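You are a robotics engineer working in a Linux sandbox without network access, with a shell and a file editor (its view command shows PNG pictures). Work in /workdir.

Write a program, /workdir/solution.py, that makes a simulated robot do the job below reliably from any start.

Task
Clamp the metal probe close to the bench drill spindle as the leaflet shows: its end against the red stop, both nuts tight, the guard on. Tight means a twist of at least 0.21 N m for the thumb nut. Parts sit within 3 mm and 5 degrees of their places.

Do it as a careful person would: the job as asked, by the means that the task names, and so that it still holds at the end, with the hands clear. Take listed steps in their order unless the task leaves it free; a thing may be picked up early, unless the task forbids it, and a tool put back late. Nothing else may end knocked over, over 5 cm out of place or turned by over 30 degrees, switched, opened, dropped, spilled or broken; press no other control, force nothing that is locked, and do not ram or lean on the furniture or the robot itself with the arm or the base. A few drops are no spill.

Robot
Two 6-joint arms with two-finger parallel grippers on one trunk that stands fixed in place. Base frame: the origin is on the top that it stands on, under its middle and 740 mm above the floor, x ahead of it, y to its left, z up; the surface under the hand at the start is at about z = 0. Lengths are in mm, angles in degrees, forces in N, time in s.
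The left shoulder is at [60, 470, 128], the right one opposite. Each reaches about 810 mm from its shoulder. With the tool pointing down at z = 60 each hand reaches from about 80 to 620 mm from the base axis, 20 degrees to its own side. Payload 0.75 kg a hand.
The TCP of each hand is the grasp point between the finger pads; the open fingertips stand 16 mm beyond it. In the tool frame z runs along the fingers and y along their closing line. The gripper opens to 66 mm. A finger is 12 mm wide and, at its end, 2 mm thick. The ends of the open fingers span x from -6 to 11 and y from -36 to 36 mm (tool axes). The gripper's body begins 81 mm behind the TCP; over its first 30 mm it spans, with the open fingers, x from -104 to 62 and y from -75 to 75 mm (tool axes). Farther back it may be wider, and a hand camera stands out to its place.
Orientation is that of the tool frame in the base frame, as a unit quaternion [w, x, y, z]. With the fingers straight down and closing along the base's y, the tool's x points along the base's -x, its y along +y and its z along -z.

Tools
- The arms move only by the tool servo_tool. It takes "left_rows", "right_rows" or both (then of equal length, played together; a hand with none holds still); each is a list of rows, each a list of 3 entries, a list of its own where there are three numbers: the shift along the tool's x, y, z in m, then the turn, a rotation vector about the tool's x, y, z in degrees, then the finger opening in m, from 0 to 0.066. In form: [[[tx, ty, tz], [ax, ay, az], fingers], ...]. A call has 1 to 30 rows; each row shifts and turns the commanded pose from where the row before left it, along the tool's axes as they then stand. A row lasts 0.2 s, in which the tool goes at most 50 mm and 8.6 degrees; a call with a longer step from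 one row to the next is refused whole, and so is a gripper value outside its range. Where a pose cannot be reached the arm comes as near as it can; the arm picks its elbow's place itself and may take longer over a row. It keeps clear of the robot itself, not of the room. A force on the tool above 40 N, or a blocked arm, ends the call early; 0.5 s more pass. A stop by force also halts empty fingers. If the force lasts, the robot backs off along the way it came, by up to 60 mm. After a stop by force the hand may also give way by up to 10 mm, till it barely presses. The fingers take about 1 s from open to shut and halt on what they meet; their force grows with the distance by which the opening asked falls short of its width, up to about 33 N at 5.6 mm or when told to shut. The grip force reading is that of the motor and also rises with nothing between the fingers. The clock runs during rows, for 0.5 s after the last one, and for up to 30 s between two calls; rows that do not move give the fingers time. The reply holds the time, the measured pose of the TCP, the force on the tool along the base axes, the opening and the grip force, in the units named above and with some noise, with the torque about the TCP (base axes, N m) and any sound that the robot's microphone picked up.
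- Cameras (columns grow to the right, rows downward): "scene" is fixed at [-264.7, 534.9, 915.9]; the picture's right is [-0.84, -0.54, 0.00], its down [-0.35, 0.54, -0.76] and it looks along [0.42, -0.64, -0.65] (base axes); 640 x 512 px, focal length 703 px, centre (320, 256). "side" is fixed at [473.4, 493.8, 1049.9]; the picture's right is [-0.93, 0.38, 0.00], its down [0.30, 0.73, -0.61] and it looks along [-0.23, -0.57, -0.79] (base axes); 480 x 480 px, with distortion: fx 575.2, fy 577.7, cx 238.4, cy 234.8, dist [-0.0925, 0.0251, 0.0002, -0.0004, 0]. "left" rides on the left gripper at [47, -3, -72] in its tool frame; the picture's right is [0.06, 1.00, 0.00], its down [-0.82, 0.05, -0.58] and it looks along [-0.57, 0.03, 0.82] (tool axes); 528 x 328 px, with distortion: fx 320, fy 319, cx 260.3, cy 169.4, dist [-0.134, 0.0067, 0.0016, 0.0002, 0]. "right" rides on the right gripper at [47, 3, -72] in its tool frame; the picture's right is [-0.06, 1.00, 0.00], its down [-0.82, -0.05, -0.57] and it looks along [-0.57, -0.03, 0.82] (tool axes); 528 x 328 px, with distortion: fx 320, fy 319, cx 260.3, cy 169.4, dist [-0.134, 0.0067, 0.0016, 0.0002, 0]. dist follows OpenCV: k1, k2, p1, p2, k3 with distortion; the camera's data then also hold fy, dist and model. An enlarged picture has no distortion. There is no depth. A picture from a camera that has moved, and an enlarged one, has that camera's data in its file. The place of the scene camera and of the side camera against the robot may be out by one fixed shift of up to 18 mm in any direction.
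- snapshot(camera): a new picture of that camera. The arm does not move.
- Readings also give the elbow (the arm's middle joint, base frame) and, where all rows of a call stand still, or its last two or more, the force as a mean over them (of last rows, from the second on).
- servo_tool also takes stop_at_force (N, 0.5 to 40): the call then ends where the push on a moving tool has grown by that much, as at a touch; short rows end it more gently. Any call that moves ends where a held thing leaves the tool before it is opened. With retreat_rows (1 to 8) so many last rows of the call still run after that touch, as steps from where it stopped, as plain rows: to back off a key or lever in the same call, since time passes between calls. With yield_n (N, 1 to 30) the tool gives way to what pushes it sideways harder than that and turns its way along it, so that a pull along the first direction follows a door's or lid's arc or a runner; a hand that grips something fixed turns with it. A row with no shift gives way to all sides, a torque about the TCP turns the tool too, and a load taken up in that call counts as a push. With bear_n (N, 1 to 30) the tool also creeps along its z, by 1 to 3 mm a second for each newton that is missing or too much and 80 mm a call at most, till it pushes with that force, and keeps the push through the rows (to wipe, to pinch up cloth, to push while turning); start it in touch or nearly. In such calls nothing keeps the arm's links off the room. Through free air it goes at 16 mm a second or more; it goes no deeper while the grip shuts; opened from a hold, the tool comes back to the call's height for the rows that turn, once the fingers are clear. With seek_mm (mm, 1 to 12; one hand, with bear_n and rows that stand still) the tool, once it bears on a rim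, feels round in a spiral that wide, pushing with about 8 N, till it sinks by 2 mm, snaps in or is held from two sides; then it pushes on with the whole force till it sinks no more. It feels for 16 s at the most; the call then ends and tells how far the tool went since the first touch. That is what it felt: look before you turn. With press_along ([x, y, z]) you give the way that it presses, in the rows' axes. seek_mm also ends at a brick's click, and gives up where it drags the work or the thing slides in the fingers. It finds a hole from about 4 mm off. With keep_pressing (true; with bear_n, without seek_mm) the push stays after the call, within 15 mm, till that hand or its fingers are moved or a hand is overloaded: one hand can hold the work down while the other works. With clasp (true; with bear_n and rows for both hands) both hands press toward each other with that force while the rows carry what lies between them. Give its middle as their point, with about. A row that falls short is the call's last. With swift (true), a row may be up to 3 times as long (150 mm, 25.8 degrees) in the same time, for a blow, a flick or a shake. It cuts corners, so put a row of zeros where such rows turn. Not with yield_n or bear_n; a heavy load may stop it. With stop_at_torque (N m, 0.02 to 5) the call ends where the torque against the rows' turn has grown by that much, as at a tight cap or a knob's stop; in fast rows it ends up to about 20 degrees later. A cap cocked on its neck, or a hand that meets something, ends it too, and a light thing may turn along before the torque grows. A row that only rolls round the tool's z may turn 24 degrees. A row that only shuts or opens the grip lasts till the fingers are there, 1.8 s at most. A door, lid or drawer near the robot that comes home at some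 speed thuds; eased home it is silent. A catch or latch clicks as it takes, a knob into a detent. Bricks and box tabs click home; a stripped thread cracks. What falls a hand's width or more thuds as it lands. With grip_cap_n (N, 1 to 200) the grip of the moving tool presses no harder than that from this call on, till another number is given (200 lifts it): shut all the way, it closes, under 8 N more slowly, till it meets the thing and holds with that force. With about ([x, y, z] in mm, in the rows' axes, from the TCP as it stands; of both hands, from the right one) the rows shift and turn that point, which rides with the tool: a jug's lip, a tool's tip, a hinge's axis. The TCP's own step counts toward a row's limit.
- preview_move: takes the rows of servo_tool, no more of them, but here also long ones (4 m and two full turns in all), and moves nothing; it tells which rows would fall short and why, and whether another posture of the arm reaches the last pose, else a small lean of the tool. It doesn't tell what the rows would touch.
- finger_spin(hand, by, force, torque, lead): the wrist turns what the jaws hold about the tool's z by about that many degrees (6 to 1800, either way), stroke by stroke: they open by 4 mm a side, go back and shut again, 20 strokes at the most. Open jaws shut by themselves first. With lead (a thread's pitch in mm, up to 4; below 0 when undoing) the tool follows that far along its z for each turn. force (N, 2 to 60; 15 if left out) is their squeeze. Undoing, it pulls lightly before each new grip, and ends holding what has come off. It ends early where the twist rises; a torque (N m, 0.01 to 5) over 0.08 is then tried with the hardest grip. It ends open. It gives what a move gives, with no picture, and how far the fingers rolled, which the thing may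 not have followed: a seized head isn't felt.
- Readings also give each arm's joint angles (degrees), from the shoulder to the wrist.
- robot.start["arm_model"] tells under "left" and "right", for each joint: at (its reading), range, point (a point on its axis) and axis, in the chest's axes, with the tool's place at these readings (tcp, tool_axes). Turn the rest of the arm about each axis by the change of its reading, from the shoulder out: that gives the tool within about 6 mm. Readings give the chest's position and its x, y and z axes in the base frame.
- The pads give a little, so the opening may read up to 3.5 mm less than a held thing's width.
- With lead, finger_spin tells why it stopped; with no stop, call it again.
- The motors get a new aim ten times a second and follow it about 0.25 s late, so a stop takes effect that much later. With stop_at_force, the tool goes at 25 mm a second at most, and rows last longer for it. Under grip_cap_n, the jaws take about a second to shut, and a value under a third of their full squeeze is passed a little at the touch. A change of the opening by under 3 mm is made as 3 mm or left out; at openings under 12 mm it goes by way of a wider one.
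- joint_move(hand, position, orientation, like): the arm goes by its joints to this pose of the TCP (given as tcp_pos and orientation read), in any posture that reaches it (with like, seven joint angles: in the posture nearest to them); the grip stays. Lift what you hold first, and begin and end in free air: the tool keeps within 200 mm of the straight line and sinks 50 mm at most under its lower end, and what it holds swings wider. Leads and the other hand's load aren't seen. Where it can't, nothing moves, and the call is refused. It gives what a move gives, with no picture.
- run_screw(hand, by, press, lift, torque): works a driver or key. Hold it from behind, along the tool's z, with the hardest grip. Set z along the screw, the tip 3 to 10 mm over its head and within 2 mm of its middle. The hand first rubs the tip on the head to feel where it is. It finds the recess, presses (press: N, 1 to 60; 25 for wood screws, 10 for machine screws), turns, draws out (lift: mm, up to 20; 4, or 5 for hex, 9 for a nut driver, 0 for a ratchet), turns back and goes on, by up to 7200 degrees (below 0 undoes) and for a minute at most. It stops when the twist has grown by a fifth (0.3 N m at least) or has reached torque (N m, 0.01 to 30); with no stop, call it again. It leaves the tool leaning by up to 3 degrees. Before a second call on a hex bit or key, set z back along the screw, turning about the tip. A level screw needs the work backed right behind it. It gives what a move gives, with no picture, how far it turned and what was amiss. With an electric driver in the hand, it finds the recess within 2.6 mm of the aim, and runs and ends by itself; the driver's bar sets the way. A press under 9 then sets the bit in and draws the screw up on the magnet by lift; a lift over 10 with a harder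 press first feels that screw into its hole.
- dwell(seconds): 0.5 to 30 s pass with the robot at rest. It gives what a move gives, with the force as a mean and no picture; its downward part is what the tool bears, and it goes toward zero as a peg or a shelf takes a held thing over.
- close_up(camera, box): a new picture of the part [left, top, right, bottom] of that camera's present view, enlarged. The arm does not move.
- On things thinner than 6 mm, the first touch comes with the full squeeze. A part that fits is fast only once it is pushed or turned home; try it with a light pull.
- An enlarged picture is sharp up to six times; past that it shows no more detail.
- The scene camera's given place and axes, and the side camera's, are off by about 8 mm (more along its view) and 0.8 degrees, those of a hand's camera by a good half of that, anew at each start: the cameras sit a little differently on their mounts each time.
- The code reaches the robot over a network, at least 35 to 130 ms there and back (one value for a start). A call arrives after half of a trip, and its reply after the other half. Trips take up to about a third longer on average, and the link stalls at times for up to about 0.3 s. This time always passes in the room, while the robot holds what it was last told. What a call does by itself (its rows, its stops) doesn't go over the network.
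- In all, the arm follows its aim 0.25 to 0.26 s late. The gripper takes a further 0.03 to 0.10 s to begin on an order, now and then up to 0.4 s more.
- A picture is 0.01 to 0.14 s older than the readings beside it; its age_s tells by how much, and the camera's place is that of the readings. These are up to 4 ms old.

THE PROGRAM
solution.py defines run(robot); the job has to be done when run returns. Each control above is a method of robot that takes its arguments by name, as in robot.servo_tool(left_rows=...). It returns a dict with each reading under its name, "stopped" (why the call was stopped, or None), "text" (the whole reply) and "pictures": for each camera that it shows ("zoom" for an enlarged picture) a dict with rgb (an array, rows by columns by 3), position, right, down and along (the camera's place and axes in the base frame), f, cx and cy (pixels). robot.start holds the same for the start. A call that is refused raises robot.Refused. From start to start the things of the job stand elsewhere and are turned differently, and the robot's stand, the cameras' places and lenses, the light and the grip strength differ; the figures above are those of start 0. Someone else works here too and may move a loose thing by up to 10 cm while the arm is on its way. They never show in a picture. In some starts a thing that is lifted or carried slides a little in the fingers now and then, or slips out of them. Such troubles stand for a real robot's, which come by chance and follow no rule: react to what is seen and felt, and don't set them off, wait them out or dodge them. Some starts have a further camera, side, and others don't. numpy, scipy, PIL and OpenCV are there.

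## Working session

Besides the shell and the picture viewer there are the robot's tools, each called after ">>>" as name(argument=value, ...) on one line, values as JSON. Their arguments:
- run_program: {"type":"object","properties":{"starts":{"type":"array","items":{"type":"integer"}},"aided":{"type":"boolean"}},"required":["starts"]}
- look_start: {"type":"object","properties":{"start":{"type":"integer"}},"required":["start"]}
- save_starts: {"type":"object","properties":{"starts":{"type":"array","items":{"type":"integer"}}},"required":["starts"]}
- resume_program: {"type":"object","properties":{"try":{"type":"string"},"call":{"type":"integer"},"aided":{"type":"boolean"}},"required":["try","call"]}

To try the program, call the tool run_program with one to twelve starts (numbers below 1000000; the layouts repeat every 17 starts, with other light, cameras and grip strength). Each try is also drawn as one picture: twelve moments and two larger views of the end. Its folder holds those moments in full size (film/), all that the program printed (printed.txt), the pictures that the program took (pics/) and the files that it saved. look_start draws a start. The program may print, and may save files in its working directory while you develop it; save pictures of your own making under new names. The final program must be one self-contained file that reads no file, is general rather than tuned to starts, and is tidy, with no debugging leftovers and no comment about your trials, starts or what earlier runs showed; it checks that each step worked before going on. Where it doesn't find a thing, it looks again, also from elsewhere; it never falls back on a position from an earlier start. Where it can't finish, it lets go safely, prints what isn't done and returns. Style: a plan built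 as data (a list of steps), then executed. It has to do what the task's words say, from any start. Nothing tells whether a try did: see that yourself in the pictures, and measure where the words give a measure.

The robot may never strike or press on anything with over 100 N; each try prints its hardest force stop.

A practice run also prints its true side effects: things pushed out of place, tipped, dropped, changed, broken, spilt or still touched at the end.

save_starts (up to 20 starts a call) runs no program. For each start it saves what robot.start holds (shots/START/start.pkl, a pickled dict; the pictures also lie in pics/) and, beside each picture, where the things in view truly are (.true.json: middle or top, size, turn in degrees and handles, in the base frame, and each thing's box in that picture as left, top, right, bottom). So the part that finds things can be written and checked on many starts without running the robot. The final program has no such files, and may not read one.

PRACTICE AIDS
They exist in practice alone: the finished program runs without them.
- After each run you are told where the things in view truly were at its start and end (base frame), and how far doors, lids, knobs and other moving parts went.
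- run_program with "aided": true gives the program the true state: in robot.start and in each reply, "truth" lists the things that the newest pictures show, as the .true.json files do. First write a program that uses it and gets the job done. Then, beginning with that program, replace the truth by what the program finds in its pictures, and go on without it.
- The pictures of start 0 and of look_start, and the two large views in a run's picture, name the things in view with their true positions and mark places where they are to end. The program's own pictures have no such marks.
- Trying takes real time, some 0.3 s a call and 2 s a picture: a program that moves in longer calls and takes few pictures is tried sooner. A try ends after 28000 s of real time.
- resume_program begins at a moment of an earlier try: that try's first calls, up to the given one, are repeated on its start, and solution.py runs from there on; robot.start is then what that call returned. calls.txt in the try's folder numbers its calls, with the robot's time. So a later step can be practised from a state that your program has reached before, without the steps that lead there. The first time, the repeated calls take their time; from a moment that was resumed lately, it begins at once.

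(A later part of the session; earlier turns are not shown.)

```bash
cd /workdir; cat src/80_bench.py src/85_choose.py
```

```text
# --------------------------------------------------------------------------- getting to know the bench

LEAFLET = [np.array([(x, y, z) for y in (-330, 300) for x, z in ((0, 0), (135, TALLEST), (150, TALLEST), (15, 0))])]
ARM_FOOT = [cylinder(0, 0, 104, 0, 9), cylinder(0, 0, 66, 0, 80), cylinder(0, 0, 50, 80, 170)]
NEAR_ARM_FOOT = np.vstack([cylinder(0, 0, 106, 0, 10), cylinder(0, 0, 110, 60, 110), cylinder(0, 0, 66, 110, 180)])
SLAB = [corners((*-PLATE_HALF, -PLATE_HEIGHT), (*PLATE_HALF, 0))]
ON_SLAB = [cylinder(*body) for body in DRILL + PINS + [(*screw, 4, 0, 3) for screw in SCREWS]]
MAST = [cylinder(0, 0, 50, 0, 500)]
PROBE_REST = [corners((-22, -26, z - 8), (22, 2, z + 8)) for z in (-55, 55)] + [corners((-22, -26, -70), (22, -20, 70))]
NEIGHBOURS = [corners((375, 100, 0), (430, 280, 130))]  # kept out of: the far end of the bench is another job's


class Bench:
    """Keeps the room up to date from what the arm's camera sees."""

    CLUTTER = 130.0  # the height to keep above while the parts are not yet known
    SURE = 3.0  # the merit of a part that was seen from close by

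    def __init__(self, robot):
        self.room = Room()
        self.arm = Arm(robot, 'right', self.room)
        foot = shift(*self.arm.chain.shoulder[:2])
        self.room.fixed['foot'] = Solid(cloud(NEAR_ARM_FOOT, 8), [hull(points) for points in ARM_FOOT], foot)
        self.room.fixed['mast'] = Solid.of(MAST, step=14)
        self.lost = set()  # the kinds of which a part has gone astray, and may lie anyhow

    @property
    def plate(self):
        return self.room.fixed['plate'].pose

    def loose(self, kind=None):
        return [part for part in self.room.parts
                if not part.mounted and part is not self.arm.held and kind in (None, part.kind)]

    def on_plate(self, points):
        return np.all(np.abs(carry(inv(self.plate), points)[..., :2]) < PLATE_HALF, axis=-1)

    def bearing(self, point):
        return np.degrees(np.arctan2(*(point - self.arm.chain.shoulder)[1::-1]))

    def spots(self, part):
        """Free places on the bench that the arm reaches with ease, the best first."""
        grid = np.array(list(itertools.product(np.arange(120, 440, 20), np.arange(-480, 40, 20), [0.0])))
        free = cKDTree(self.room.points(part) * [1, 1, 0]).query(grid)[0] - np.ptp(part.points, axis=0).max() / 2
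        far = np.linalg.norm((grid - self.arm.chain.shoulder)[:, :2], axis=1)
        cost = np.abs(far - 330) + np.linalg.norm(grid - part.middle, axis=1) / 2 - 4 * np.minimum(free, 35)
        out = []
        for k in np.argsort(cost):
            if free[k] > 10 and all(np.linalg.norm(grid[k] - spot) > 35 for spot in out):
                out.append(grid[k])
        return out[:12]

    def lift(self, part):
        """How far to lift a part so that it comes clear of any pin that stands in it."""
        points, body = self.room.points(part), carry(part.pose, part.points)
        points = points[points[:, 2] < PLATE_HEIGHT + STUD_HEIGHT + 1]
        within = points[cKDTree(body[:, :2]).query(points[:, :2])[0] < 3]
        return max(40.0, within[:, 2].max(initial=0) - body[:, 2].min() + 10)

    def missing(self):
        return [kind for kind in KINDS if sum(part.kind is kind for part in self.room.parts) < kind.count]

    # ----- calibration

    def sight_fingers(self):
        """Learn how the camera sits on the hand."""
        arm, calibration = self.arm, self.arm.calibration
        for opening in (25, FULL_OPENING):
            arm.grip(opening)
            shape = finger_shape(arm.width)
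            views = [arm.look()]
            views.append(arm.zoom(views[0], carry(arm.pose, shape.edges[:, :3]), 30))
            views = [View(view.picture, calibration.mount) for view in views]
            starts = [shift(*calibration.mount[:3, :3] @ v) for v in itertools.product((-3, 3), (-3, 3), (-8, 0, 8))]
            fit = max((fit_shape(shape, views, np.eye(4), [8, 8, 8, 0.5, 0.5, 0.5], 4, start=start)
                       for start in [np.eye(4), *starts]), key=lambda fit: fit.support)
            log('fingers', untwist(fit.pose), round(fit.score, 2))  #dev
            if fit.score > 0.6:
                calibration.add(None, calibration.mount, fit)
                calibration.solve(2)

    def sight_plate(self, view, afresh=False):
        """Calibrate the arm further by the plate, if the view shows enough of it."""
        calibration, fixed = self.arm.calibration, self.room.fixed
        if afresh:
            fit = find_plate(view)
        else:
            early = len(calibration.sights) < 7
            doubt, reach = ([10, 10, 10, 3, 3, 3], 8) if early else ([2, 2, 2, 0.7, 0.7, 0.7], 2)
            blockers = self.room.bodies(fixed['plate'], fixed['drill'])
            fit = fit_shape(PLATE, [view], self.plate, doubt, reach, blockers)
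            log('  plate', untwist(inv(self.plate) @ fit.pose), round(fit.score, 2), round(fit.support))  #dev
        if fit.score < 0.52 or fit.support < 100:
            return False
        if 'plate' not in fixed:
            calibration.values[18:] = *fit.pose[:2, 3], heading(fit.pose)
            fixed.update(plate=Solid.of(SLAB, step=6), drill=Solid.of(ON_SLAB, step=6))
        calibration.add(self.arm.picture_readings, view.pose, fit)
        calibration.solve(3 if len(calibration.sights) < 7 else 1)
        fixed['plate'].pose = fixed['drill'].pose = calibration.plate
        return True

    def look_at(self, point, distance, bearing=None, leans=(0, 15, 30)):
        """A view of a point, or None where the arm cannot get one."""
        pose = self.arm.viewpoint(np.asarray(point, float), distance, bearing, leans)
        if pose is None:
            return None
        self.arm.travel(pose)
        return self.arm.look()

    def find_plate(self):
        ahead = self.arm.chain.shoulder * [1, 1, 0]
        for leans, bearing, reach in itertools.product(((0, 15), (15, 30)), (35, 60, 10, -20), (400, 300, 500)):
            view = self.look_at(ahead + reach * turn(z=bearing)[:3, 0], 450, bearing, leans)
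            if view is not None and self.sight_plate(view, afresh=True):
                return
        raise Trouble("the drill's plate is nowhere to be seen")

    def survey(self):
        self.sight_fingers()
        self.find_plate()
        behind = carry(self.plate, corners((*-PLATE_HALF, 0), (*PLATE_HALF, 0)))[:, 0].max()
        self.room.fixed['leaflet'] = Solid.of(LEAFLET, shift(behind, self.plate[1, 3] - 70), 14)
        self.room.floor = self.CLUTTER
        seen = []
        for bearing, lean in ((20, 0), (-10, -25), (-40, 0), (60, -30), (90, 0), (110, 30), (150, 15), (170, 35)):
            view = self.look_at(carry(self.plate, (-5, -20, 0)), 250, heading(self.plate) + bearing, (lean, lean / 2))
            if view is not None:
                self.sight_plate(view) or self.sight_plate(view, afresh=True)
                seen.append((view, self.arm.picture_readings))
        if len(self.arm.calibration.sights) < 6:
            raise Trouble('the plate shows too poorly to calibrate the arm')
        log('calibration', self.arm.calibration.values)  #dev
        for view, readings in seen:
            view.pose = self.arm.calibration.true(readings) @ self.arm.calibration.mount
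        leaflet = find_leaflet([view for view, _ in seen], self.room.bodies(self.room.fixed['leaflet']), behind)
        if leaflet is not None:
            self.room.fixed['leaflet'].pose = leaflet
        log('leaflet', leaflet is not None and untwist(leaflet))  #dev
        self.room.fixed['neighbours'] = Solid.of(NEIGHBOURS)
        self.search(self.plate[:3, 3], self.missing)
        for probe in self.loose(PROBE):
            self.room.fixed['rest'] = Solid.of(PROBE_REST, probe.pose, 5)
        self.room.floor = 0.0

    # ----- parts

    def search(self, around, wanted, radii=(np.inf,)):
        """Look the bench over, outward from a point and then from other sides, till no kind is wanted."""
        grid = np.array([(x, y, 0.0) for x, y in itertools.product(*(np.arange(a + 50, b, 50) for a, b in BENCH.T))])
        grid = grid[np.argsort(np.linalg.norm(grid - around, axis=1))]
        grid[self.on_plate(grid), 2] = PLATE_HEIGHT
        fixed = self.room.bodies(*self.room.parts, self.room.fixed['plate'] if self.lost else None)
        grid = grid[[not hidden(point[None], point + 400 * EZ, fixed, 15.0)[0] for point in grid]]
        floor, self.room.floor = self.room.floor, max(self.room.floor, 60.0)
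        try:
            for radius, aside in itertools.product(radii, (0, 70, -70)):
                left, examined = grid[np.linalg.norm(grid - around, axis=1) < radius], []
                while len(left) and wanted():
                    near = left[np.linalg.norm(left - left[0], axis=1) < 130].mean(axis=0)
                    view = self.look_at(near, 320, self.bearing(left[0]) + aside, (15, 0, 30))
                    left = left[1:]
                    if view is not None:
                        self.sight_plate(view)
                        self.notice(view)
                        left = left[[not self.in_sight(view, corners(p - (30, 30, 0), p + 30), fixed) for p in left]]
                        self.follow_up(view, [kind for kind in wanted() if aside or kind in self.lost], examined)
        finally:
            self.room.floor = floor

    def find_again(self, part):
        """Look for a part that is no longer where it was, and make sure how it lies."""
        kind = part.kind
        self.lost.add(kind)
        self.room.parts = [other for other in self.room.parts if other is not part]
        known = self.loose(kind)
        self.search(part.middle * [1, 1, 0], lambda: [kind] * (kind in self.missing()), (110, np.inf))
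        for found in self.loose(kind):
            if found not in known and found.merit < self.SURE and kind is not PROBE:
                self.room.parts.remove(found)
                if not self.examine(kind, found.middle):
                    self.room.parts.append(found)

    def strays(self, view, kind):
        """The outlines, in pixels, of the patches that look like a part and that nothing known accounts for."""
        room, grey = self.room, kind.colour == 'grey'
        unlike = [part for part in room.parts if part.kind.colour != kind.colour] + [room.fixed.get('rest')]
        colour = cv2.morphologyEx(view.colours[kind.colour].astype(np.uint8), cv2.MORPH_OPEN, np.ones((3, 3))) > 0
        blockers = room.bodies(room.fixed['plate'], *([] if grey else unlike))
        on_plate = open_pixels(view, blockers, PLATE_HEIGHT, 4.0 if grey else 2.0, self.plate)
        on_bench = open_pixels(view, room.bodies(*unlike), 1.0, 2.5)
        return patches(view, kind, on_bench & colour | on_plate & (view.crisp if grey else colour))

    def follow_up(self, view, kinds, examined):
        """Examine whatever in a view may be a missing part, unless it is at a place that was examined."""
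        for kind in kinds:
            for outline in self.strays(view, kind)[:2]:
                point = view.ground(outline.mean(axis=0), PLATE_HEIGHT)
                if kind in self.missing() and all(np.linalg.norm(point - other) > 25 for other in examined):
                    examined.append(point)
                    self.examine(kind, point)

    def examine(self, kind, point):
        """Look from two sides at what may be a part that lies anyhow; take it in, and tell, if it is one."""
        views, zooms, outlines = [], [], []
        distance = 170 + np.ptp(kind.painted, axis=0).max() / 1.5
        for aside in (-40, 40, 90, -90, 0):
            view = self.look_at(point, distance, self.bearing(point) + aside, (0, 15, -15)) if len(views) < 2 else None
            if view is not None and all(angle_between(view.eye - point, other.eye - point) > 15 for other in views):
                self.sight_plate(view)
                near = [outline for outline in self.strays(view, kind)
                        if np.linalg.norm(view.ground(outline.mean(axis=0), point[2]) - point) < distance / 5]
                log('  strays', kind.name, point, len(near))  #dev
                if near:
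                    views.append(view)
                    outlines.append(near[0])
                    zooms.append(self.arm.zoom(view, view.ground(near[0], point[2])))
        if len(views) < 2:
            return False
        guesses, blockers = fit_outlines(kind, views, outlines), self.room.bodies(self.room.fixed.get('rest'))
        if kind is PROBE:
            guesses = [probe_pose(guess[:3, 3], guess[:3, 2]) for guess in guesses]
            fit = fit_probe(views, guesses, [5, 5, 5, 4, 4, 4], blockers)
        else:
            guesses = [max(kind.flipped(guess), key=lambda pose: pose[2, 2]) for guess in guesses]
            fit, _ = fit_any_way_up(kind, views + zooms, guesses, [3, 3, 3, 6, 6, 6], blockers, quarters=True)
        log('  examined', carry(fit.pose, kind.middle), fit.pose[2, :3], round(fit.score, 2))  #dev
        if fit.score > 0.48:
            self.room.parts.append(Part(kind, laid_flat(kind, fit.pose), self.SURE, views[-1].eye))
        return fit.score > 0.48

    @staticmethod
    def in_sight(view, points, blockers):
        return view.shows(points, blockers).all() and np.linalg.norm(points[0] - view.eye) < 480

    def notice(self, view):
        """Bring the loose parts up to date with a view."""
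        loose = self.loose()
        kinds = [kind for kind in KINDS if kind in self.missing() or self.loose(kind)]
        found = find_parts(view, kinds, self.room.bodies(*loose, self.room.fixed.get('rest')))
        found = [Part(kind, pose, merit * min(1.2, (350 / np.linalg.norm(pose[:3, 3] - view.eye)) ** 0.5), view.eye)
                 for merit, kind, pose in found if merit > 0.7]
        log('  found', [(p.kind.name, p.middle.round().tolist(), round(tilt(p.pose)), round(p.merit, 2)) for p in found])  #dev
        for part in loose:
            blockers = self.room.bodies(part, self.room.fixed.get('rest'))
            if (self.in_sight(view, carry(part.pose, part.kind.painted) + 0.5 * EZ, blockers)
                    and not any(new.kind is part.kind and self.overlap(new, part) for new in found)
                    and best_fit(part.kind.shape, [view], [part.pose], LYING, 3.0, blockers).score < 0.35):
                log('  gone', part.kind.name, part.middle)  #dev
                self.room.parts.remove(part)
        for new in found:
            rivals = [part for part in self.loose() if self.overlap(new, part)]
            if all(new.merit > part.merit for part in rivals):
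                same = [part for part in rivals if part.kind is new.kind][:1]
                self.room.parts = [part for part in self.room.parts if part in same or part not in rivals]
                if same:
                    same[0].pose, same[0].merit, same[0].seen_from = new.pose, new.merit, view.eye
                else:
                    self.room.parts.append(new)

    @staticmethod
    def overlap(a, b):
        reach = 60 if a.kind is b.kind is PROBE else 15
        return (np.linalg.norm((a.middle - b.middle)[:2]) < reach
                or gap(a.bodies, a.pose, carry(b.pose, b.points)) < -3)


# --------------------------------------------------------------------------- choosing grasps

STANDOFF = 55.0  # from where the hand looks at a part before it takes it
HOVER = 25.0  # how high over its pin a part arrives


class Grasp(NamedTuple):
    """A way to hold a part: the tool's pose in the part's frame, and how far askew the hand comes."""
    tool: np.ndarray
    pinch: Pinch
    lean: float
    cost: float
    swivel: float = 0.0
    roll: float = 0.0

    @property
    def opening(self):
        return FULL_OPENING if self.swivel or self.roll else min(self.pinch.width + 14, FULL_OPENING)

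    @property
    def square(self):
        return self._replace(swivel=0.0, roll=0.0)

    def neighbours(self, kind):
        """This grasp and those that lean a little otherwise: a part let go so near to a rest falls into it."""
        near = [other for other in grasps(kind) if other.pinch is self.pinch
                and other.tool[:3, 1] @ self.tool[:3, 1] > 0 and abs(wrap(other.lean - self.lean)) <= 10]
        return sorted(near, key=lambda other: abs(wrap(other.lean - self.lean)))

    def sides(self, kind, pose):
        """The poses of the tool, pointing down more than sideways, with the part at this pose."""
        tools = [alike @ self.tool for alike in kind.alike(pose)]
        return [spun(turned(tool, TIP, self.roll * np.cross(EZ, tool[:3, 1])), TIP, self.swivel)
                for tool in tools if tool[2, 2] < -0.62 and abs(tool[2, 1]) < 0.5]


@functools.lru_cache(None)
def grasps(kind):
    """All ways to hold a kind; the lean is toward the side without the camera, from upright."""
    out = []
    for rank, pinch in enumerate(kind.pinches):
        up = kind.rests[0][2, :3]
        up = up if abs(up @ pinch.closing) < 0.5 else np.roll(up, 1)
        for side, lean in itertools.product((1,) if kind.round else (1, -1), range(-180, 180, 5)):
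            upright = frame(np.c_[np.cross(side * pinch.closing, up), side * pinch.closing, up], pinch.point)
            tool = upright @ turn(y=lean) @ DOWN @ shift(*pinch.depth_at(lean) * EZ - TIP)
            out.append(Grasp(tool, pinch, lean, 6.0 * rank))
    return out


@functools.lru_cache(None)
def tippings(kind):
    """For each rest, how often a part must be tipped over till it is upright, and the grasps that bring it nearer."""
    def usable(grasp, rest):
        return any(carry(tool, BODY_CORNERS)[:, 2].min() > 6 and carry(tool, FINGER)[:, 2].min() > 0.5
                   and abs(tool[2, 1]) < 0.15 for tool in grasp.sides(kind, rest))

    out, nearer = {0: (0, [])}, [kind.rests[0]]
    for count in (1, 2, 3):
        for number, rest in enumerate(kind.rests):
            ways = [grasp for grasp in grasps(kind) if number not in out and usable(grasp, rest)
                    and any(usable(other, goal) for other in grasp.neighbours(kind) for goal in nearer)]
            if ways:
                out[number] = count, ways
        nearer = [kind.rests[number] for number in out]
    return out


class Chooser:
    """Works out how the hand can take a part and put it down, with room to spare."""

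    def __init__(self, bench):
        self.bench, self.arm, self.room = bench, bench.arm, bench.room
        self.shunned = []  # poses of the tool at which taking a part has failed

    def space(self, grasp, part=None):
        return Space(self.arm.chain, self.room.points(self.arm.held, part), 0.0, grasp.opening)

    def near_foot(self, tool):
        foot = self.room.fixed['foot']
        return gap(BODY_PLANES + finger_planes(34), tool, carry(foot.pose, foot.points)) < 22

    def best_side(self, part, pose, grasp, rises=(40,)):
        """The ease and the tool's pose on the best side of a part at this pose."""
        best = (-np.inf, None)
        tools = sorted(grasp.sides(part.kind, pose), key=lambda tool: 200 * abs(tool[2, 1]) - self.arm.chain.slack(tool))
        space = self.space(grasp, part) if tools else None
        for tool in tools:
            ease = space.ease([tool, back(tool, 20), back(tool, STANDOFF), *(raised(tool, rise) for rise in rises)])
            failures = sum(np.abs(untwist(inv(tool) @ other)).max() < 12 for other in self.shunned)
            ease = max(ease - 6 * failures - 10 * abs(tool[2, 1]), min(ease, 0))
            if ease > max(best[0], -1) and self.near_foot(tool) and not self.arm.may_reach(tool):
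                continue
            best = max(best, (ease, tool), key=lambda option: option[0])
            if ease >= Space.AMPLE - 0.5:
                break
        return best

    def place_side(self, step, part, grasp):
        rise = step.rise + HOVER
        return self.best_side(part, self.bench.plate @ step.goal, grasp, (rise / 2, rise))

    def endings(self, step, part):
        """The grasps with which a step can be carried out, each with its ease and its cost, the best first."""
        options = [(self.place_side(step, part, grasp)[0], grasp.cost + abs(grasp.lean - step.lean) / 10, grasp)
                   for grasp in grasps(step.kind)]
        return sorted((option for option in options if option[0] >= 0), key=lambda option: option[1] - option[0])

    def direct(self, endings, part, pose):
        """The merit of the best of these grasps for a part at this pose, the grasp, and the tool's pose."""
        best = (-np.inf, None, None)
        for place_ease, cost, grasp in endings:
            if place_ease - cost > best[0]:
                ease, tool = self.best_side(part, pose, grasp)
                if ease >= 0 and min(ease, place_ease) - cost > best[0]:
                    best = (min(ease, place_ease) - cost, grasp, tool)
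        return best

    def holds(self, part):
        """Ways to take a part up as it lies, each with its merit and the tool's pose; askew only where need be."""
        out = []
        for rolls, swivels in (((0,), (0,)), ((0,), (-1, -0.5, 0.5, 1)), ((-1, -0.7, 0.7, 1), (-1, -0.5, 0, 0.5, 1))):
            for grasp in grasps(part.kind) if max([hold[0] for hold in out], default=0) < 3 else []:
                askew = {(a * grasp.pinch.swivel, b * grasp.pinch.roll) for a in swivels for b in rolls
                         if (grasp.pinch.swivel or not a) and (grasp.pinch.roll or not b)}
                for swivel, roll in askew:
                    hold = grasp._replace(swivel=swivel, roll=roll)
                    ease, tool = self.best_side(part, part.pose, hold)
                    if ease >= 0:
                        awkward = (abs(swivel) + abs(roll)) / 6 + angle_between(-tool[:3, 2], EZ) / 15
                        out.append((ease - grasp.cost - awkward, hold, tool))
        return out

    def stations(self, part, rest, spots):
        """Poses in which a part would lie in this rest at these spots of the bench."""
        kind = part.kind
        yaws = (0,) if kind.round and abs(rest[2, 2]) > 0.9 else sorted(range(-180, 180, 30), key=abs)
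        poses = (shift(*spot) @ turn(z=yaw) @ rest @ shift(*-kind.middle) for spot in spots for yaw in yaws)
        return (raised(pose, -kind.lowest(pose)) for pose in poses)

    def detour(self, endings, parts):
        """A part, the grasp and the tool's pose to take it, and the grasp and its pose to lay it down more handily."""
        kind = parts[0].kind
        holds = [(*hold, part) for part in parts for hold in self.holds(part)]
        spots = {part: self.bench.spots(part) for part in parts}

        def leads_on(part, pose, number, least):
            if number == 0:
                return self.direct(endings[:12], part, pose)[0] > least
            return any(self.best_side(part, pose, grasp)[0] >= max(least, 0) for grasp in tippings(kind)[number][1])

        @functools.lru_cache(None)
        def good_stations(part, number, least):
            poses = self.stations(part, kind.rests[number], spots[part])
            return list(itertools.islice((pose for pose in poses if leads_on(part, pose, number, least)), 30))

        for number, least in itertools.product(tippings(kind), (4, -4, -np.inf)):
            options = [(merit - abs(wrap(put.lean - grasp.lean)) / 2, part, grasp, tool, put)
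                       for merit, grasp, tool, part in holds for put in grasp.neighbours(kind)
                       if any(abs(side[2, 1]) < 0.15 for side in put.sides(kind, kind.rests[number]))]
            for _, part, grasp, tool, put in sorted(options, key=lambda option: -option[0]):
                for pose in good_stations(part, number, least):
                    if self.best_side(part, pose, put)[0] >= max(least, 0):
                        return part, grasp, tool, put, pose
        return None
```

```bash
cd /workdir; cat src/60_room.py src/70_arm.py
```

```text
# --------------------------------------------------------------------------- keeping clear


def gap(bodies, pose, points):
    """How far the points keep from the bodies at this pose, at the least."""
    local = np.c_[carry(inv(pose), points), np.ones(len(points))].T
    return min((planes @ local).max(axis=0).min(initial=np.inf) for planes in bodies)


BODY_PLANES = [hull(points) for points in HAND_BODY]
BODY_CORNERS = np.vstack(HAND_BODY)
FOREARM_PLANES = {joint: [hull(points) for points in bodies] for joint, bodies in FOREARM.items()}


@functools.lru_cache(None)
def finger_planes(opening):
    return [hull(points) for points in finger_points(opening)]


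class Solid:
    """Something that is in the way of the hand and of its camera."""

    def __init__(self, points, bodies, pose):
        self.points, self.bodies, self.pose = points, bodies, pose

    @classmethod
    def of(cls, bodies, pose=np.eye(4), step=10.0):
        return cls(np.vstack([cloud(points, step) for points in bodies]), [hull(points) for points in bodies], pose)


class Part(Solid):
    def __init__(self, kind, pose, merit=0.0, seen_from=None):
        super().__init__(kind.cloud, kind.shape.bodies, pose)
        self.kind, self.merit, self.seen_from, self.mounted = kind, merit, seen_from, False

    @property
    def middle(self):
        return carry(self.pose, self.kind.middle)


class Room:
    """The fixed things by name and the parts, as far as they are known. No hand goes below the floor."""

    def __init__(self):
        self.fixed, self.parts = {}, []
        self.floor = TALLEST

    def solids(self, without):
        return [solid for solid in [*self.fixed.values(), *self.parts] if solid not in without]

    def points(self, *without):
        return np.vstack([carry(solid.pose, solid.points) for solid in self.solids(without)])

    def bodies(self, *without):
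        return [body for solid in self.solids(without) for body in moved(solid.bodies, solid.pose)]


class Space:
    """The room that an arm has, with its fingers so far open and a load of points in them."""

    AMPLE = 12.0
    ARM_DOUBT = 3.0  # the forearm's place is known less well than the hand's

    def __init__(self, chain, points, floor, opening, load=None):
        self.chain, self.points, self.floor = chain, points, floor
        ends = [*finger_points(round(opening)), *([] if load is None else [load])]
        self.end_planes = [hull(points) for points in ends]
        self.end_corners = np.vstack(ends)

    def gaps(self, pose):
        """The slack of the joints, and the room round the arm's body and round its fingers and load."""
        slack = self.chain.slack(pose)
        if slack < 0:
            return np.array([slack, 0.0, 0.0])
        links = self.chain.links(self.chain.joints(pose))
        beside = self.points[np.abs(carry(inv(links[2]), self.points)[:, 1:]).max(axis=1) < 80]
        forearm = min(gap(planes, links[joint], beside) for joint, planes in FOREARM_PLANES.items()) - self.ARM_DOUBT
        near = self.points[np.linalg.norm(self.points - carry(pose, (0, 0, -80)), axis=1) < 200]
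        body = min(gap(BODY_PLANES, pose, near), forearm, carry(pose, BODY_CORNERS)[:, 2].min() - self.floor)
        ends = min(gap(self.end_planes, pose, near), carry(pose, self.end_corners)[:, 2].min() - self.floor)
        return np.array([slack, body, ends])

    def ease(self, poses):
        """How easily the arm works at all these poses: not at all below 0, with no worry at AMPLE."""
        worst = self.AMPLE
        for pose in poses:
            slack, body, ends = self.gaps(pose)
            worst = min(worst, 1.5 * (slack - 3), body - 6, 12 * (ends - 0.5))
            if worst < 0:
                break
        return worst

    def route(self, start, goal, clearance, headroom):
        """Joint angles from start to goal between which straight moves of the joints are free, or None.

        None of them puts the tool higher than the headroom over the higher end.
        """
        def room(q):
            return self.gaps(self.chain.links(q)[-1])

        wanted = np.array([3.0, clearance, clearance])
        at_ends = [np.minimum(room(q) - 1.5, wanted) for q in (start, goal)]

        def free(q):
            needs = [least + REACHES.dot(np.abs(q - end)) / 12 for least, end in zip(at_ends, (start, goal))]
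            return np.all(room(q) >= np.min([wanted, *needs], axis=0))

        def passable(a, b):
            shares = np.linspace(0, 1, int(REACHES @ np.abs(b - a) / 15) + 3)[1:-1]
            return all(free(a + share * (b - a)) for share in sorted(shares, key=lambda s: abs(s - 0.5)))

        random = np.random.default_rng(0)
        nodes, known = [start, goal], {}
        ends = [self.chain.links(q)[-1] for q in nodes]
        level = max(end[2, 3] for end in ends)

        def levelled(poses, lowest):
            poses = (raised(pose, np.clip(pose[2, 3], lowest, level + headroom) - pose[2, 3]) for pose in poses)
            return (q for q in map(self.chain.joints, poses) if q is not None)

        ways_out = [raised(back(end, retreat), rise)
                    for end in ends for rise, retreat in itertools.product((0, 50, 120), (0, 40, 100)) if rise + retreat]
        for spread in (0, 8, 15, 25, 35, 45):
            tried = start + random.random((6 * spread, 1)) * (goal - start) + random.normal(0, spread, (6 * spread, 6))
            tried = levelled((self.chain.links(q)[-1] for q in tried), level)
            nodes += itertools.islice((q for q in tried if np.all(room(q) >= wanted)), 25)
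            nodes += [q for q in levelled(ways_out, 0) if spread == 8 and free(q)]
            costs = np.linalg.norm((np.array(nodes)[:, None] - nodes) * REACHES, axis=2) + 20
            while True:
                for (i, j), ok in known.items():
                    costs[i, j] = costs[j, i] = costs[i, j] * ok
                before = dijkstra(costs, indices=1, return_predecessors=True)[1]
                if before[0] < 0:
                    break
                way = [0]
                while way[-1] != 1:
                    way.append(before[way[-1]])
                for leg in zip(way, way[1:]):
                    if leg not in known:
                        known[leg] = passable(nodes[leg[0]], nodes[leg[1]])
                    if not known[leg]:
                        break
                else:
                    return [nodes[k] for k in way]
        return None


REACHES = np.array([7.0, 7.0, 6.0, 2.5, 3.5, 1.8])  # about how many mm the hand goes for a degree of each joint


# --------------------------------------------------------------------------- the arm


class Trouble(Exception):
    """A step did not work out."""


def camera_pose(picture):
    return frame(np.transpose([picture['right'], picture['down'], picture['along']]), picture['position'])


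class Arm:
    """One arm and its camera. All poses that go in and out are true ones, as far as it is calibrated."""

    FRICTION = np.array([0.14, 0.36, 0.38, 0.17, 0.16, 0.13])  # by how much each moving joint trails its aim
    GAZE = unit((-0.43, 0.0, 0.9))  # the way from the camera to the middle of its free view

    def __init__(self, robot, side, room):
        self.robot, self.side, self.room = robot, side, room
        self.reply = robot.start
        self.chain = Chain(robot.start['arm_model'][side], np.array(robot.start['chest position']))
        self.calibration = Calibration(self.chain, inv(self.read()) @ camera_pose(robot.start['pictures'][side]))
        self.aim = self.home = self.read()
        self.opening = self.width
        self.goal = self.chain.joints(self.aim)
        self.sag, self.drag, self.adrift = np.zeros(6), np.zeros(6), False
        self.held, self.in_hand, self.held_width = None, None, 0.0
        self.picture_readings, self.picture_shift = None, np.zeros(3)

    # ----- readings

    def read(self):
        w, *vector = self.reply[f'{self.side}_orientation']
        return frame(Rotation.from_quat([*vector, w]).as_matrix(), self.reply[f'{self.side}_tcp_pos'])

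    @property
    def readings(self):
        return self.chain.joints(self.read())

    @property
    def pose(self):
        return self.calibration.true(self.readings)

    @property
    def bound_for(self):
        return self.calibration.true(self.goal)

    @property
    def width(self):
        return self.reply[f'{self.side}_gripper_width']

    @property
    def slipped(self):
        return self.held is not None and self.width < max(self.held_width - 3.5, min(self.held_width - 0.8, 0.2))

    def space(self, opening=None, without=()):
        load = None if self.held is None else carry(self.in_hand, self.held.kind.shape.points)
        return Space(self.chain, self.room.points(self.held, *without), self.room.floor,
                     self.width if opening is None else opening, load)

    # ----- moving

    def aims(self, goals):
        """What to command so that the joints come to read these angles, one after the other."""
        out = []
        for q in goals:
            self.drag = np.clip(self.drag + (q - self.goal) / 0.1, -1, 1)
            self.goal = q
            out.append(self.chain.links(q + self.sag + self.drag * self.FRICTION)[-1])
        return out

    def rows(self, aims, longest):
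        """The rows that take the command through these poses, each so many times the usual row at most."""
        rows, last = [], self.aim
        for aim in aims:
            step = untwist(inv(last) @ aim)
            count = int(max(np.linalg.norm(step[:3]) / 48, np.linalg.norm(step[3:]) / 8.4) / longest) + 1
            for pose in [between(last, aim, (k + 1) / count) for k in range(count)]:
                step, last = untwist(inv(last) @ pose).round(6), pose
                rows.append([(step[:3] / 1000).tolist(), step[3:].tolist(), self.opening / 1000])
        return rows

    def play(self, aims, **options):
        """Command these poses row by row; tell why the arm stopped early, if it did."""
        rows, self.aim = self.rows(aims, 3 if options.get('swift') else 1), aims[-1]
        for first in range(0, len(rows), 30):
            self.reply = self.robot.servo_tool(**{f'{self.side}_rows': rows[first:first + 30]}, **options)
            if self.reply['stopped']:
                log('STOP', self.reply['stopped'], self.width, self.reply['right_ft_force'])  #dev
                self.aim, self.goal, self.adrift = self.read(), self.readings, True
                if 'left the tool' in self.reply['stopped']:
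                    self.held_width = np.inf
                break
        if self.slipped:
            raise Trouble(f'the {self.held.kind.name} slipped out of the fingers')
        return self.reply['stopped']

    def may_reach(self, pose):
        """Whether the robot, which keeps clear of itself, would let the tool come to a pose near its foot."""
        nearer = shift(*3 * unit((self.chain.shoulder - pose[:3, 3]) * [1, 1, 0])) @ pose
        above, end = (self.calibration.readings(raised(nearer, rise)) for rise in (120, 0))
        way = [*np.linspace(self.goal, above, 7)[1:], end]
        rows = self.rows([self.chain.links(q + self.sag)[-1] for q in way], np.inf)
        return f'{len(rows)} (row' not in self.robot.preview_move(**{f'{self.side}_rows': rows})['text']

    def follow(self, poses, **options):
        if any(self.chain.joints(pose) is None for pose in poses):
            raise Trouble('a pose is out of reach')
        return self.play(self.aims([self.calibration.readings(pose) for pose in poses]), **options)

    def line(self, start, end, pace):
        """Poses along a straight line, pace mm apart at most."""
        step = untwist(inv(start) @ end)
        count = int(max(np.linalg.norm(step[:3]), 3 * np.linalg.norm(step[3:])) / pace) + 1
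        return [between(start, end, (k + 1) / count) for k in range(count)]

    def glide(self, *ends, pace=8.0, **options):
        """Go on from the last goal along straight lines."""
        poses = [pose for a, b in zip([self.bound_for, *ends], ends) for pose in self.line(a, b, pace)]
        return self.follow(poses + poses[-1:], **options)

    def learn_sag(self, share):
        """In free air, take a share of what the joints fall short by as their sag.

        A stop moves the command unseen; then the joints tell where the command stands instead.
        """
        if self.adrift:
            self.goal, self.adrift = self.readings, False
            self.aim = self.aims([self.goal])[0]
        self.sag = np.clip(self.sag + np.clip(share * (self.goal - self.readings), -1, 1), -3, 3)

    def travel(self, target):
        """Go to a pose through free air; a load is carried as low as can be."""
        self.learn_sag(0)
        space = self.space(max(self.width, self.opening))
        margins = [(22, 20), (15, 45), (15, 100)] * (self.held is not None) + [(22, 400), (15, 400), (10, 400)]
        ways = (space.route(self.chain.joints(self.pose), self.chain.joints(target), clearance, headroom)
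                for clearance, headroom in margins if space.gaps(target).min() > 0)
        way = next(filter(None, ways), None)
        if way is None:
            raise Trouble('there is no free way for the arm')
        poses = []
        for a, b in zip(way, way[1:]):
            count = int(max(np.linalg.norm((b - a) * REACHES) / 30, np.abs(b - a).max() / 7)) + 2
            shares = np.linspace(0, 1, count + 1)[1:]
            shares = (shares + np.sin(shares * np.pi / 2) ** 2) / 2
            poses += [self.chain.links(a + share * (b - a))[-1] for share in [*shares, 1.0]]
        if self.follow(poses):
            raise Trouble('the arm met something on its way')
        far_off = np.linalg.norm((self.pose - target)[:3, 3]) > 6
        log('  far off', (self.pose - target)[:3, 3], self.sag) if far_off else None  #dev
        self.learn_sag(0.8 if far_off else 0.5)
        if far_off and self.follow([target] * 2):
            raise Trouble('the arm met something on its way')

    def settle(self, target, way, point=TIP, tolerance=0.8):
        """Come to rest at a pose along a way, and come again till a point of the tool is on it."""
        before = shift(*-10 * unit(way)) @ target
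        goal = self.calibration.readings(target)
        back = self.calibration.readings(before) - goal
        back = np.where(np.abs(back) < 0.7, np.copysign(0.7, back), back)
        stopped = self.follow([*self.line(self.bound_for, before, 8), *self.line(before, target, 3.4), target])
        for attempt in range(5):
            miss = carry(self.pose, point) - carry(target, point)
            along = miss @ unit(way)
            across = np.linalg.norm(miss - along * unit(way))
            log('  settle', attempt, miss, round(np.linalg.norm(untwist(inv(target) @ self.pose)[3:]), 2), self.sag)  #dev
            if stopped or np.linalg.norm(miss) > 15:
                self.sag = np.zeros(6)
                raise Trouble('the arm does not get where it should')
            if attempt == 4 or (across < tolerance * (1 + 0.15 * attempt) and abs(along) < 1.6):
                return
            self.learn_sag(0.7)
            stopped = self.play(self.aims([goal + share * back for share in (1, 1, 0.6, 0.3, 0, 0)]))

    def grip(self, opening, **options):
        self.opening = float(np.clip(opening, 0, FULL_OPENING))
        self.play([self.aim], **options)

    # ----- looking

    def view(self, picture):
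        camera = camera_pose(picture)
        camera[:3, 3] += self.picture_shift
        self.picture_readings = self.chain.joints(camera @ inv(self.calibration.given_mount))
        tool = self.calibration.true(self.picture_readings)
        blockers = moved(finger_planes(round(self.width)), tool)
        view = View(picture, tool @ self.calibration.mount, blockers)
        dump(view, tool, self)  #dev
        return view

    def look(self):
        picture = self.robot.snapshot(camera=self.side)['pictures'][self.side]
        self.picture_shift = (self.read() @ self.calibration.given_mount)[:3, 3] - picture['position']
        return self.view(picture)

    def zoom(self, view, points, margin=12):
        """An enlarged picture of where these points lie in a view."""
        pixels = view.project(points)
        low, high = pixels.min(axis=0) - margin, pixels.max(axis=0) + margin
        half = view.size / 2 * np.clip(((high - low) / view.size).max(), 0.2, 1.0)
        middle = np.clip((low + high) / 2, half, view.size - half)
        box = [int(round(v)) for v in (*(middle - half), *(middle + half))]
        return self.view(self.robot.close_up(camera=self.side, box=box)['pictures']['zoom'])

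    def viewpoint(self, point, distance, bearing=None, leans=(0, 15, 30)):
        """A free pose from which the camera sees a point, from this bearing if it can; or None."""
        space, bodies, here = self.space(), self.room.bodies(self.held), self.chain.joints(self.pose)
        options = []
        for yaw, lean, further in itertools.product(range(0, 360, 20), leans, (0, 50, 100)):
            pose = turn(z=yaw) @ turn(y=lean) @ DOWN
            pose = shift(*point - carry(pose, self.calibration.mount[:3, 3] + (distance + further) * self.GAZE)) @ pose
            if self.chain.slack(pose) > 6:
                off = np.linalg.norm((self.chain.joints(pose) - here) * REACHES) / 5 if bearing is None else abs(
                    wrap(yaw - bearing))
                options.append((off + further + 2 * leans.index(lean), pose))
        for _, pose in sorted(options, key=lambda option: option[0]):
            eye = carry(pose, self.calibration.mount[:3, 3])
            if min(space.gaps(pose)[1:]) > 28 and not hidden((point + 45 * EZ)[None], eye, bodies, 5.0)[0]:
                return pose
        return None
```

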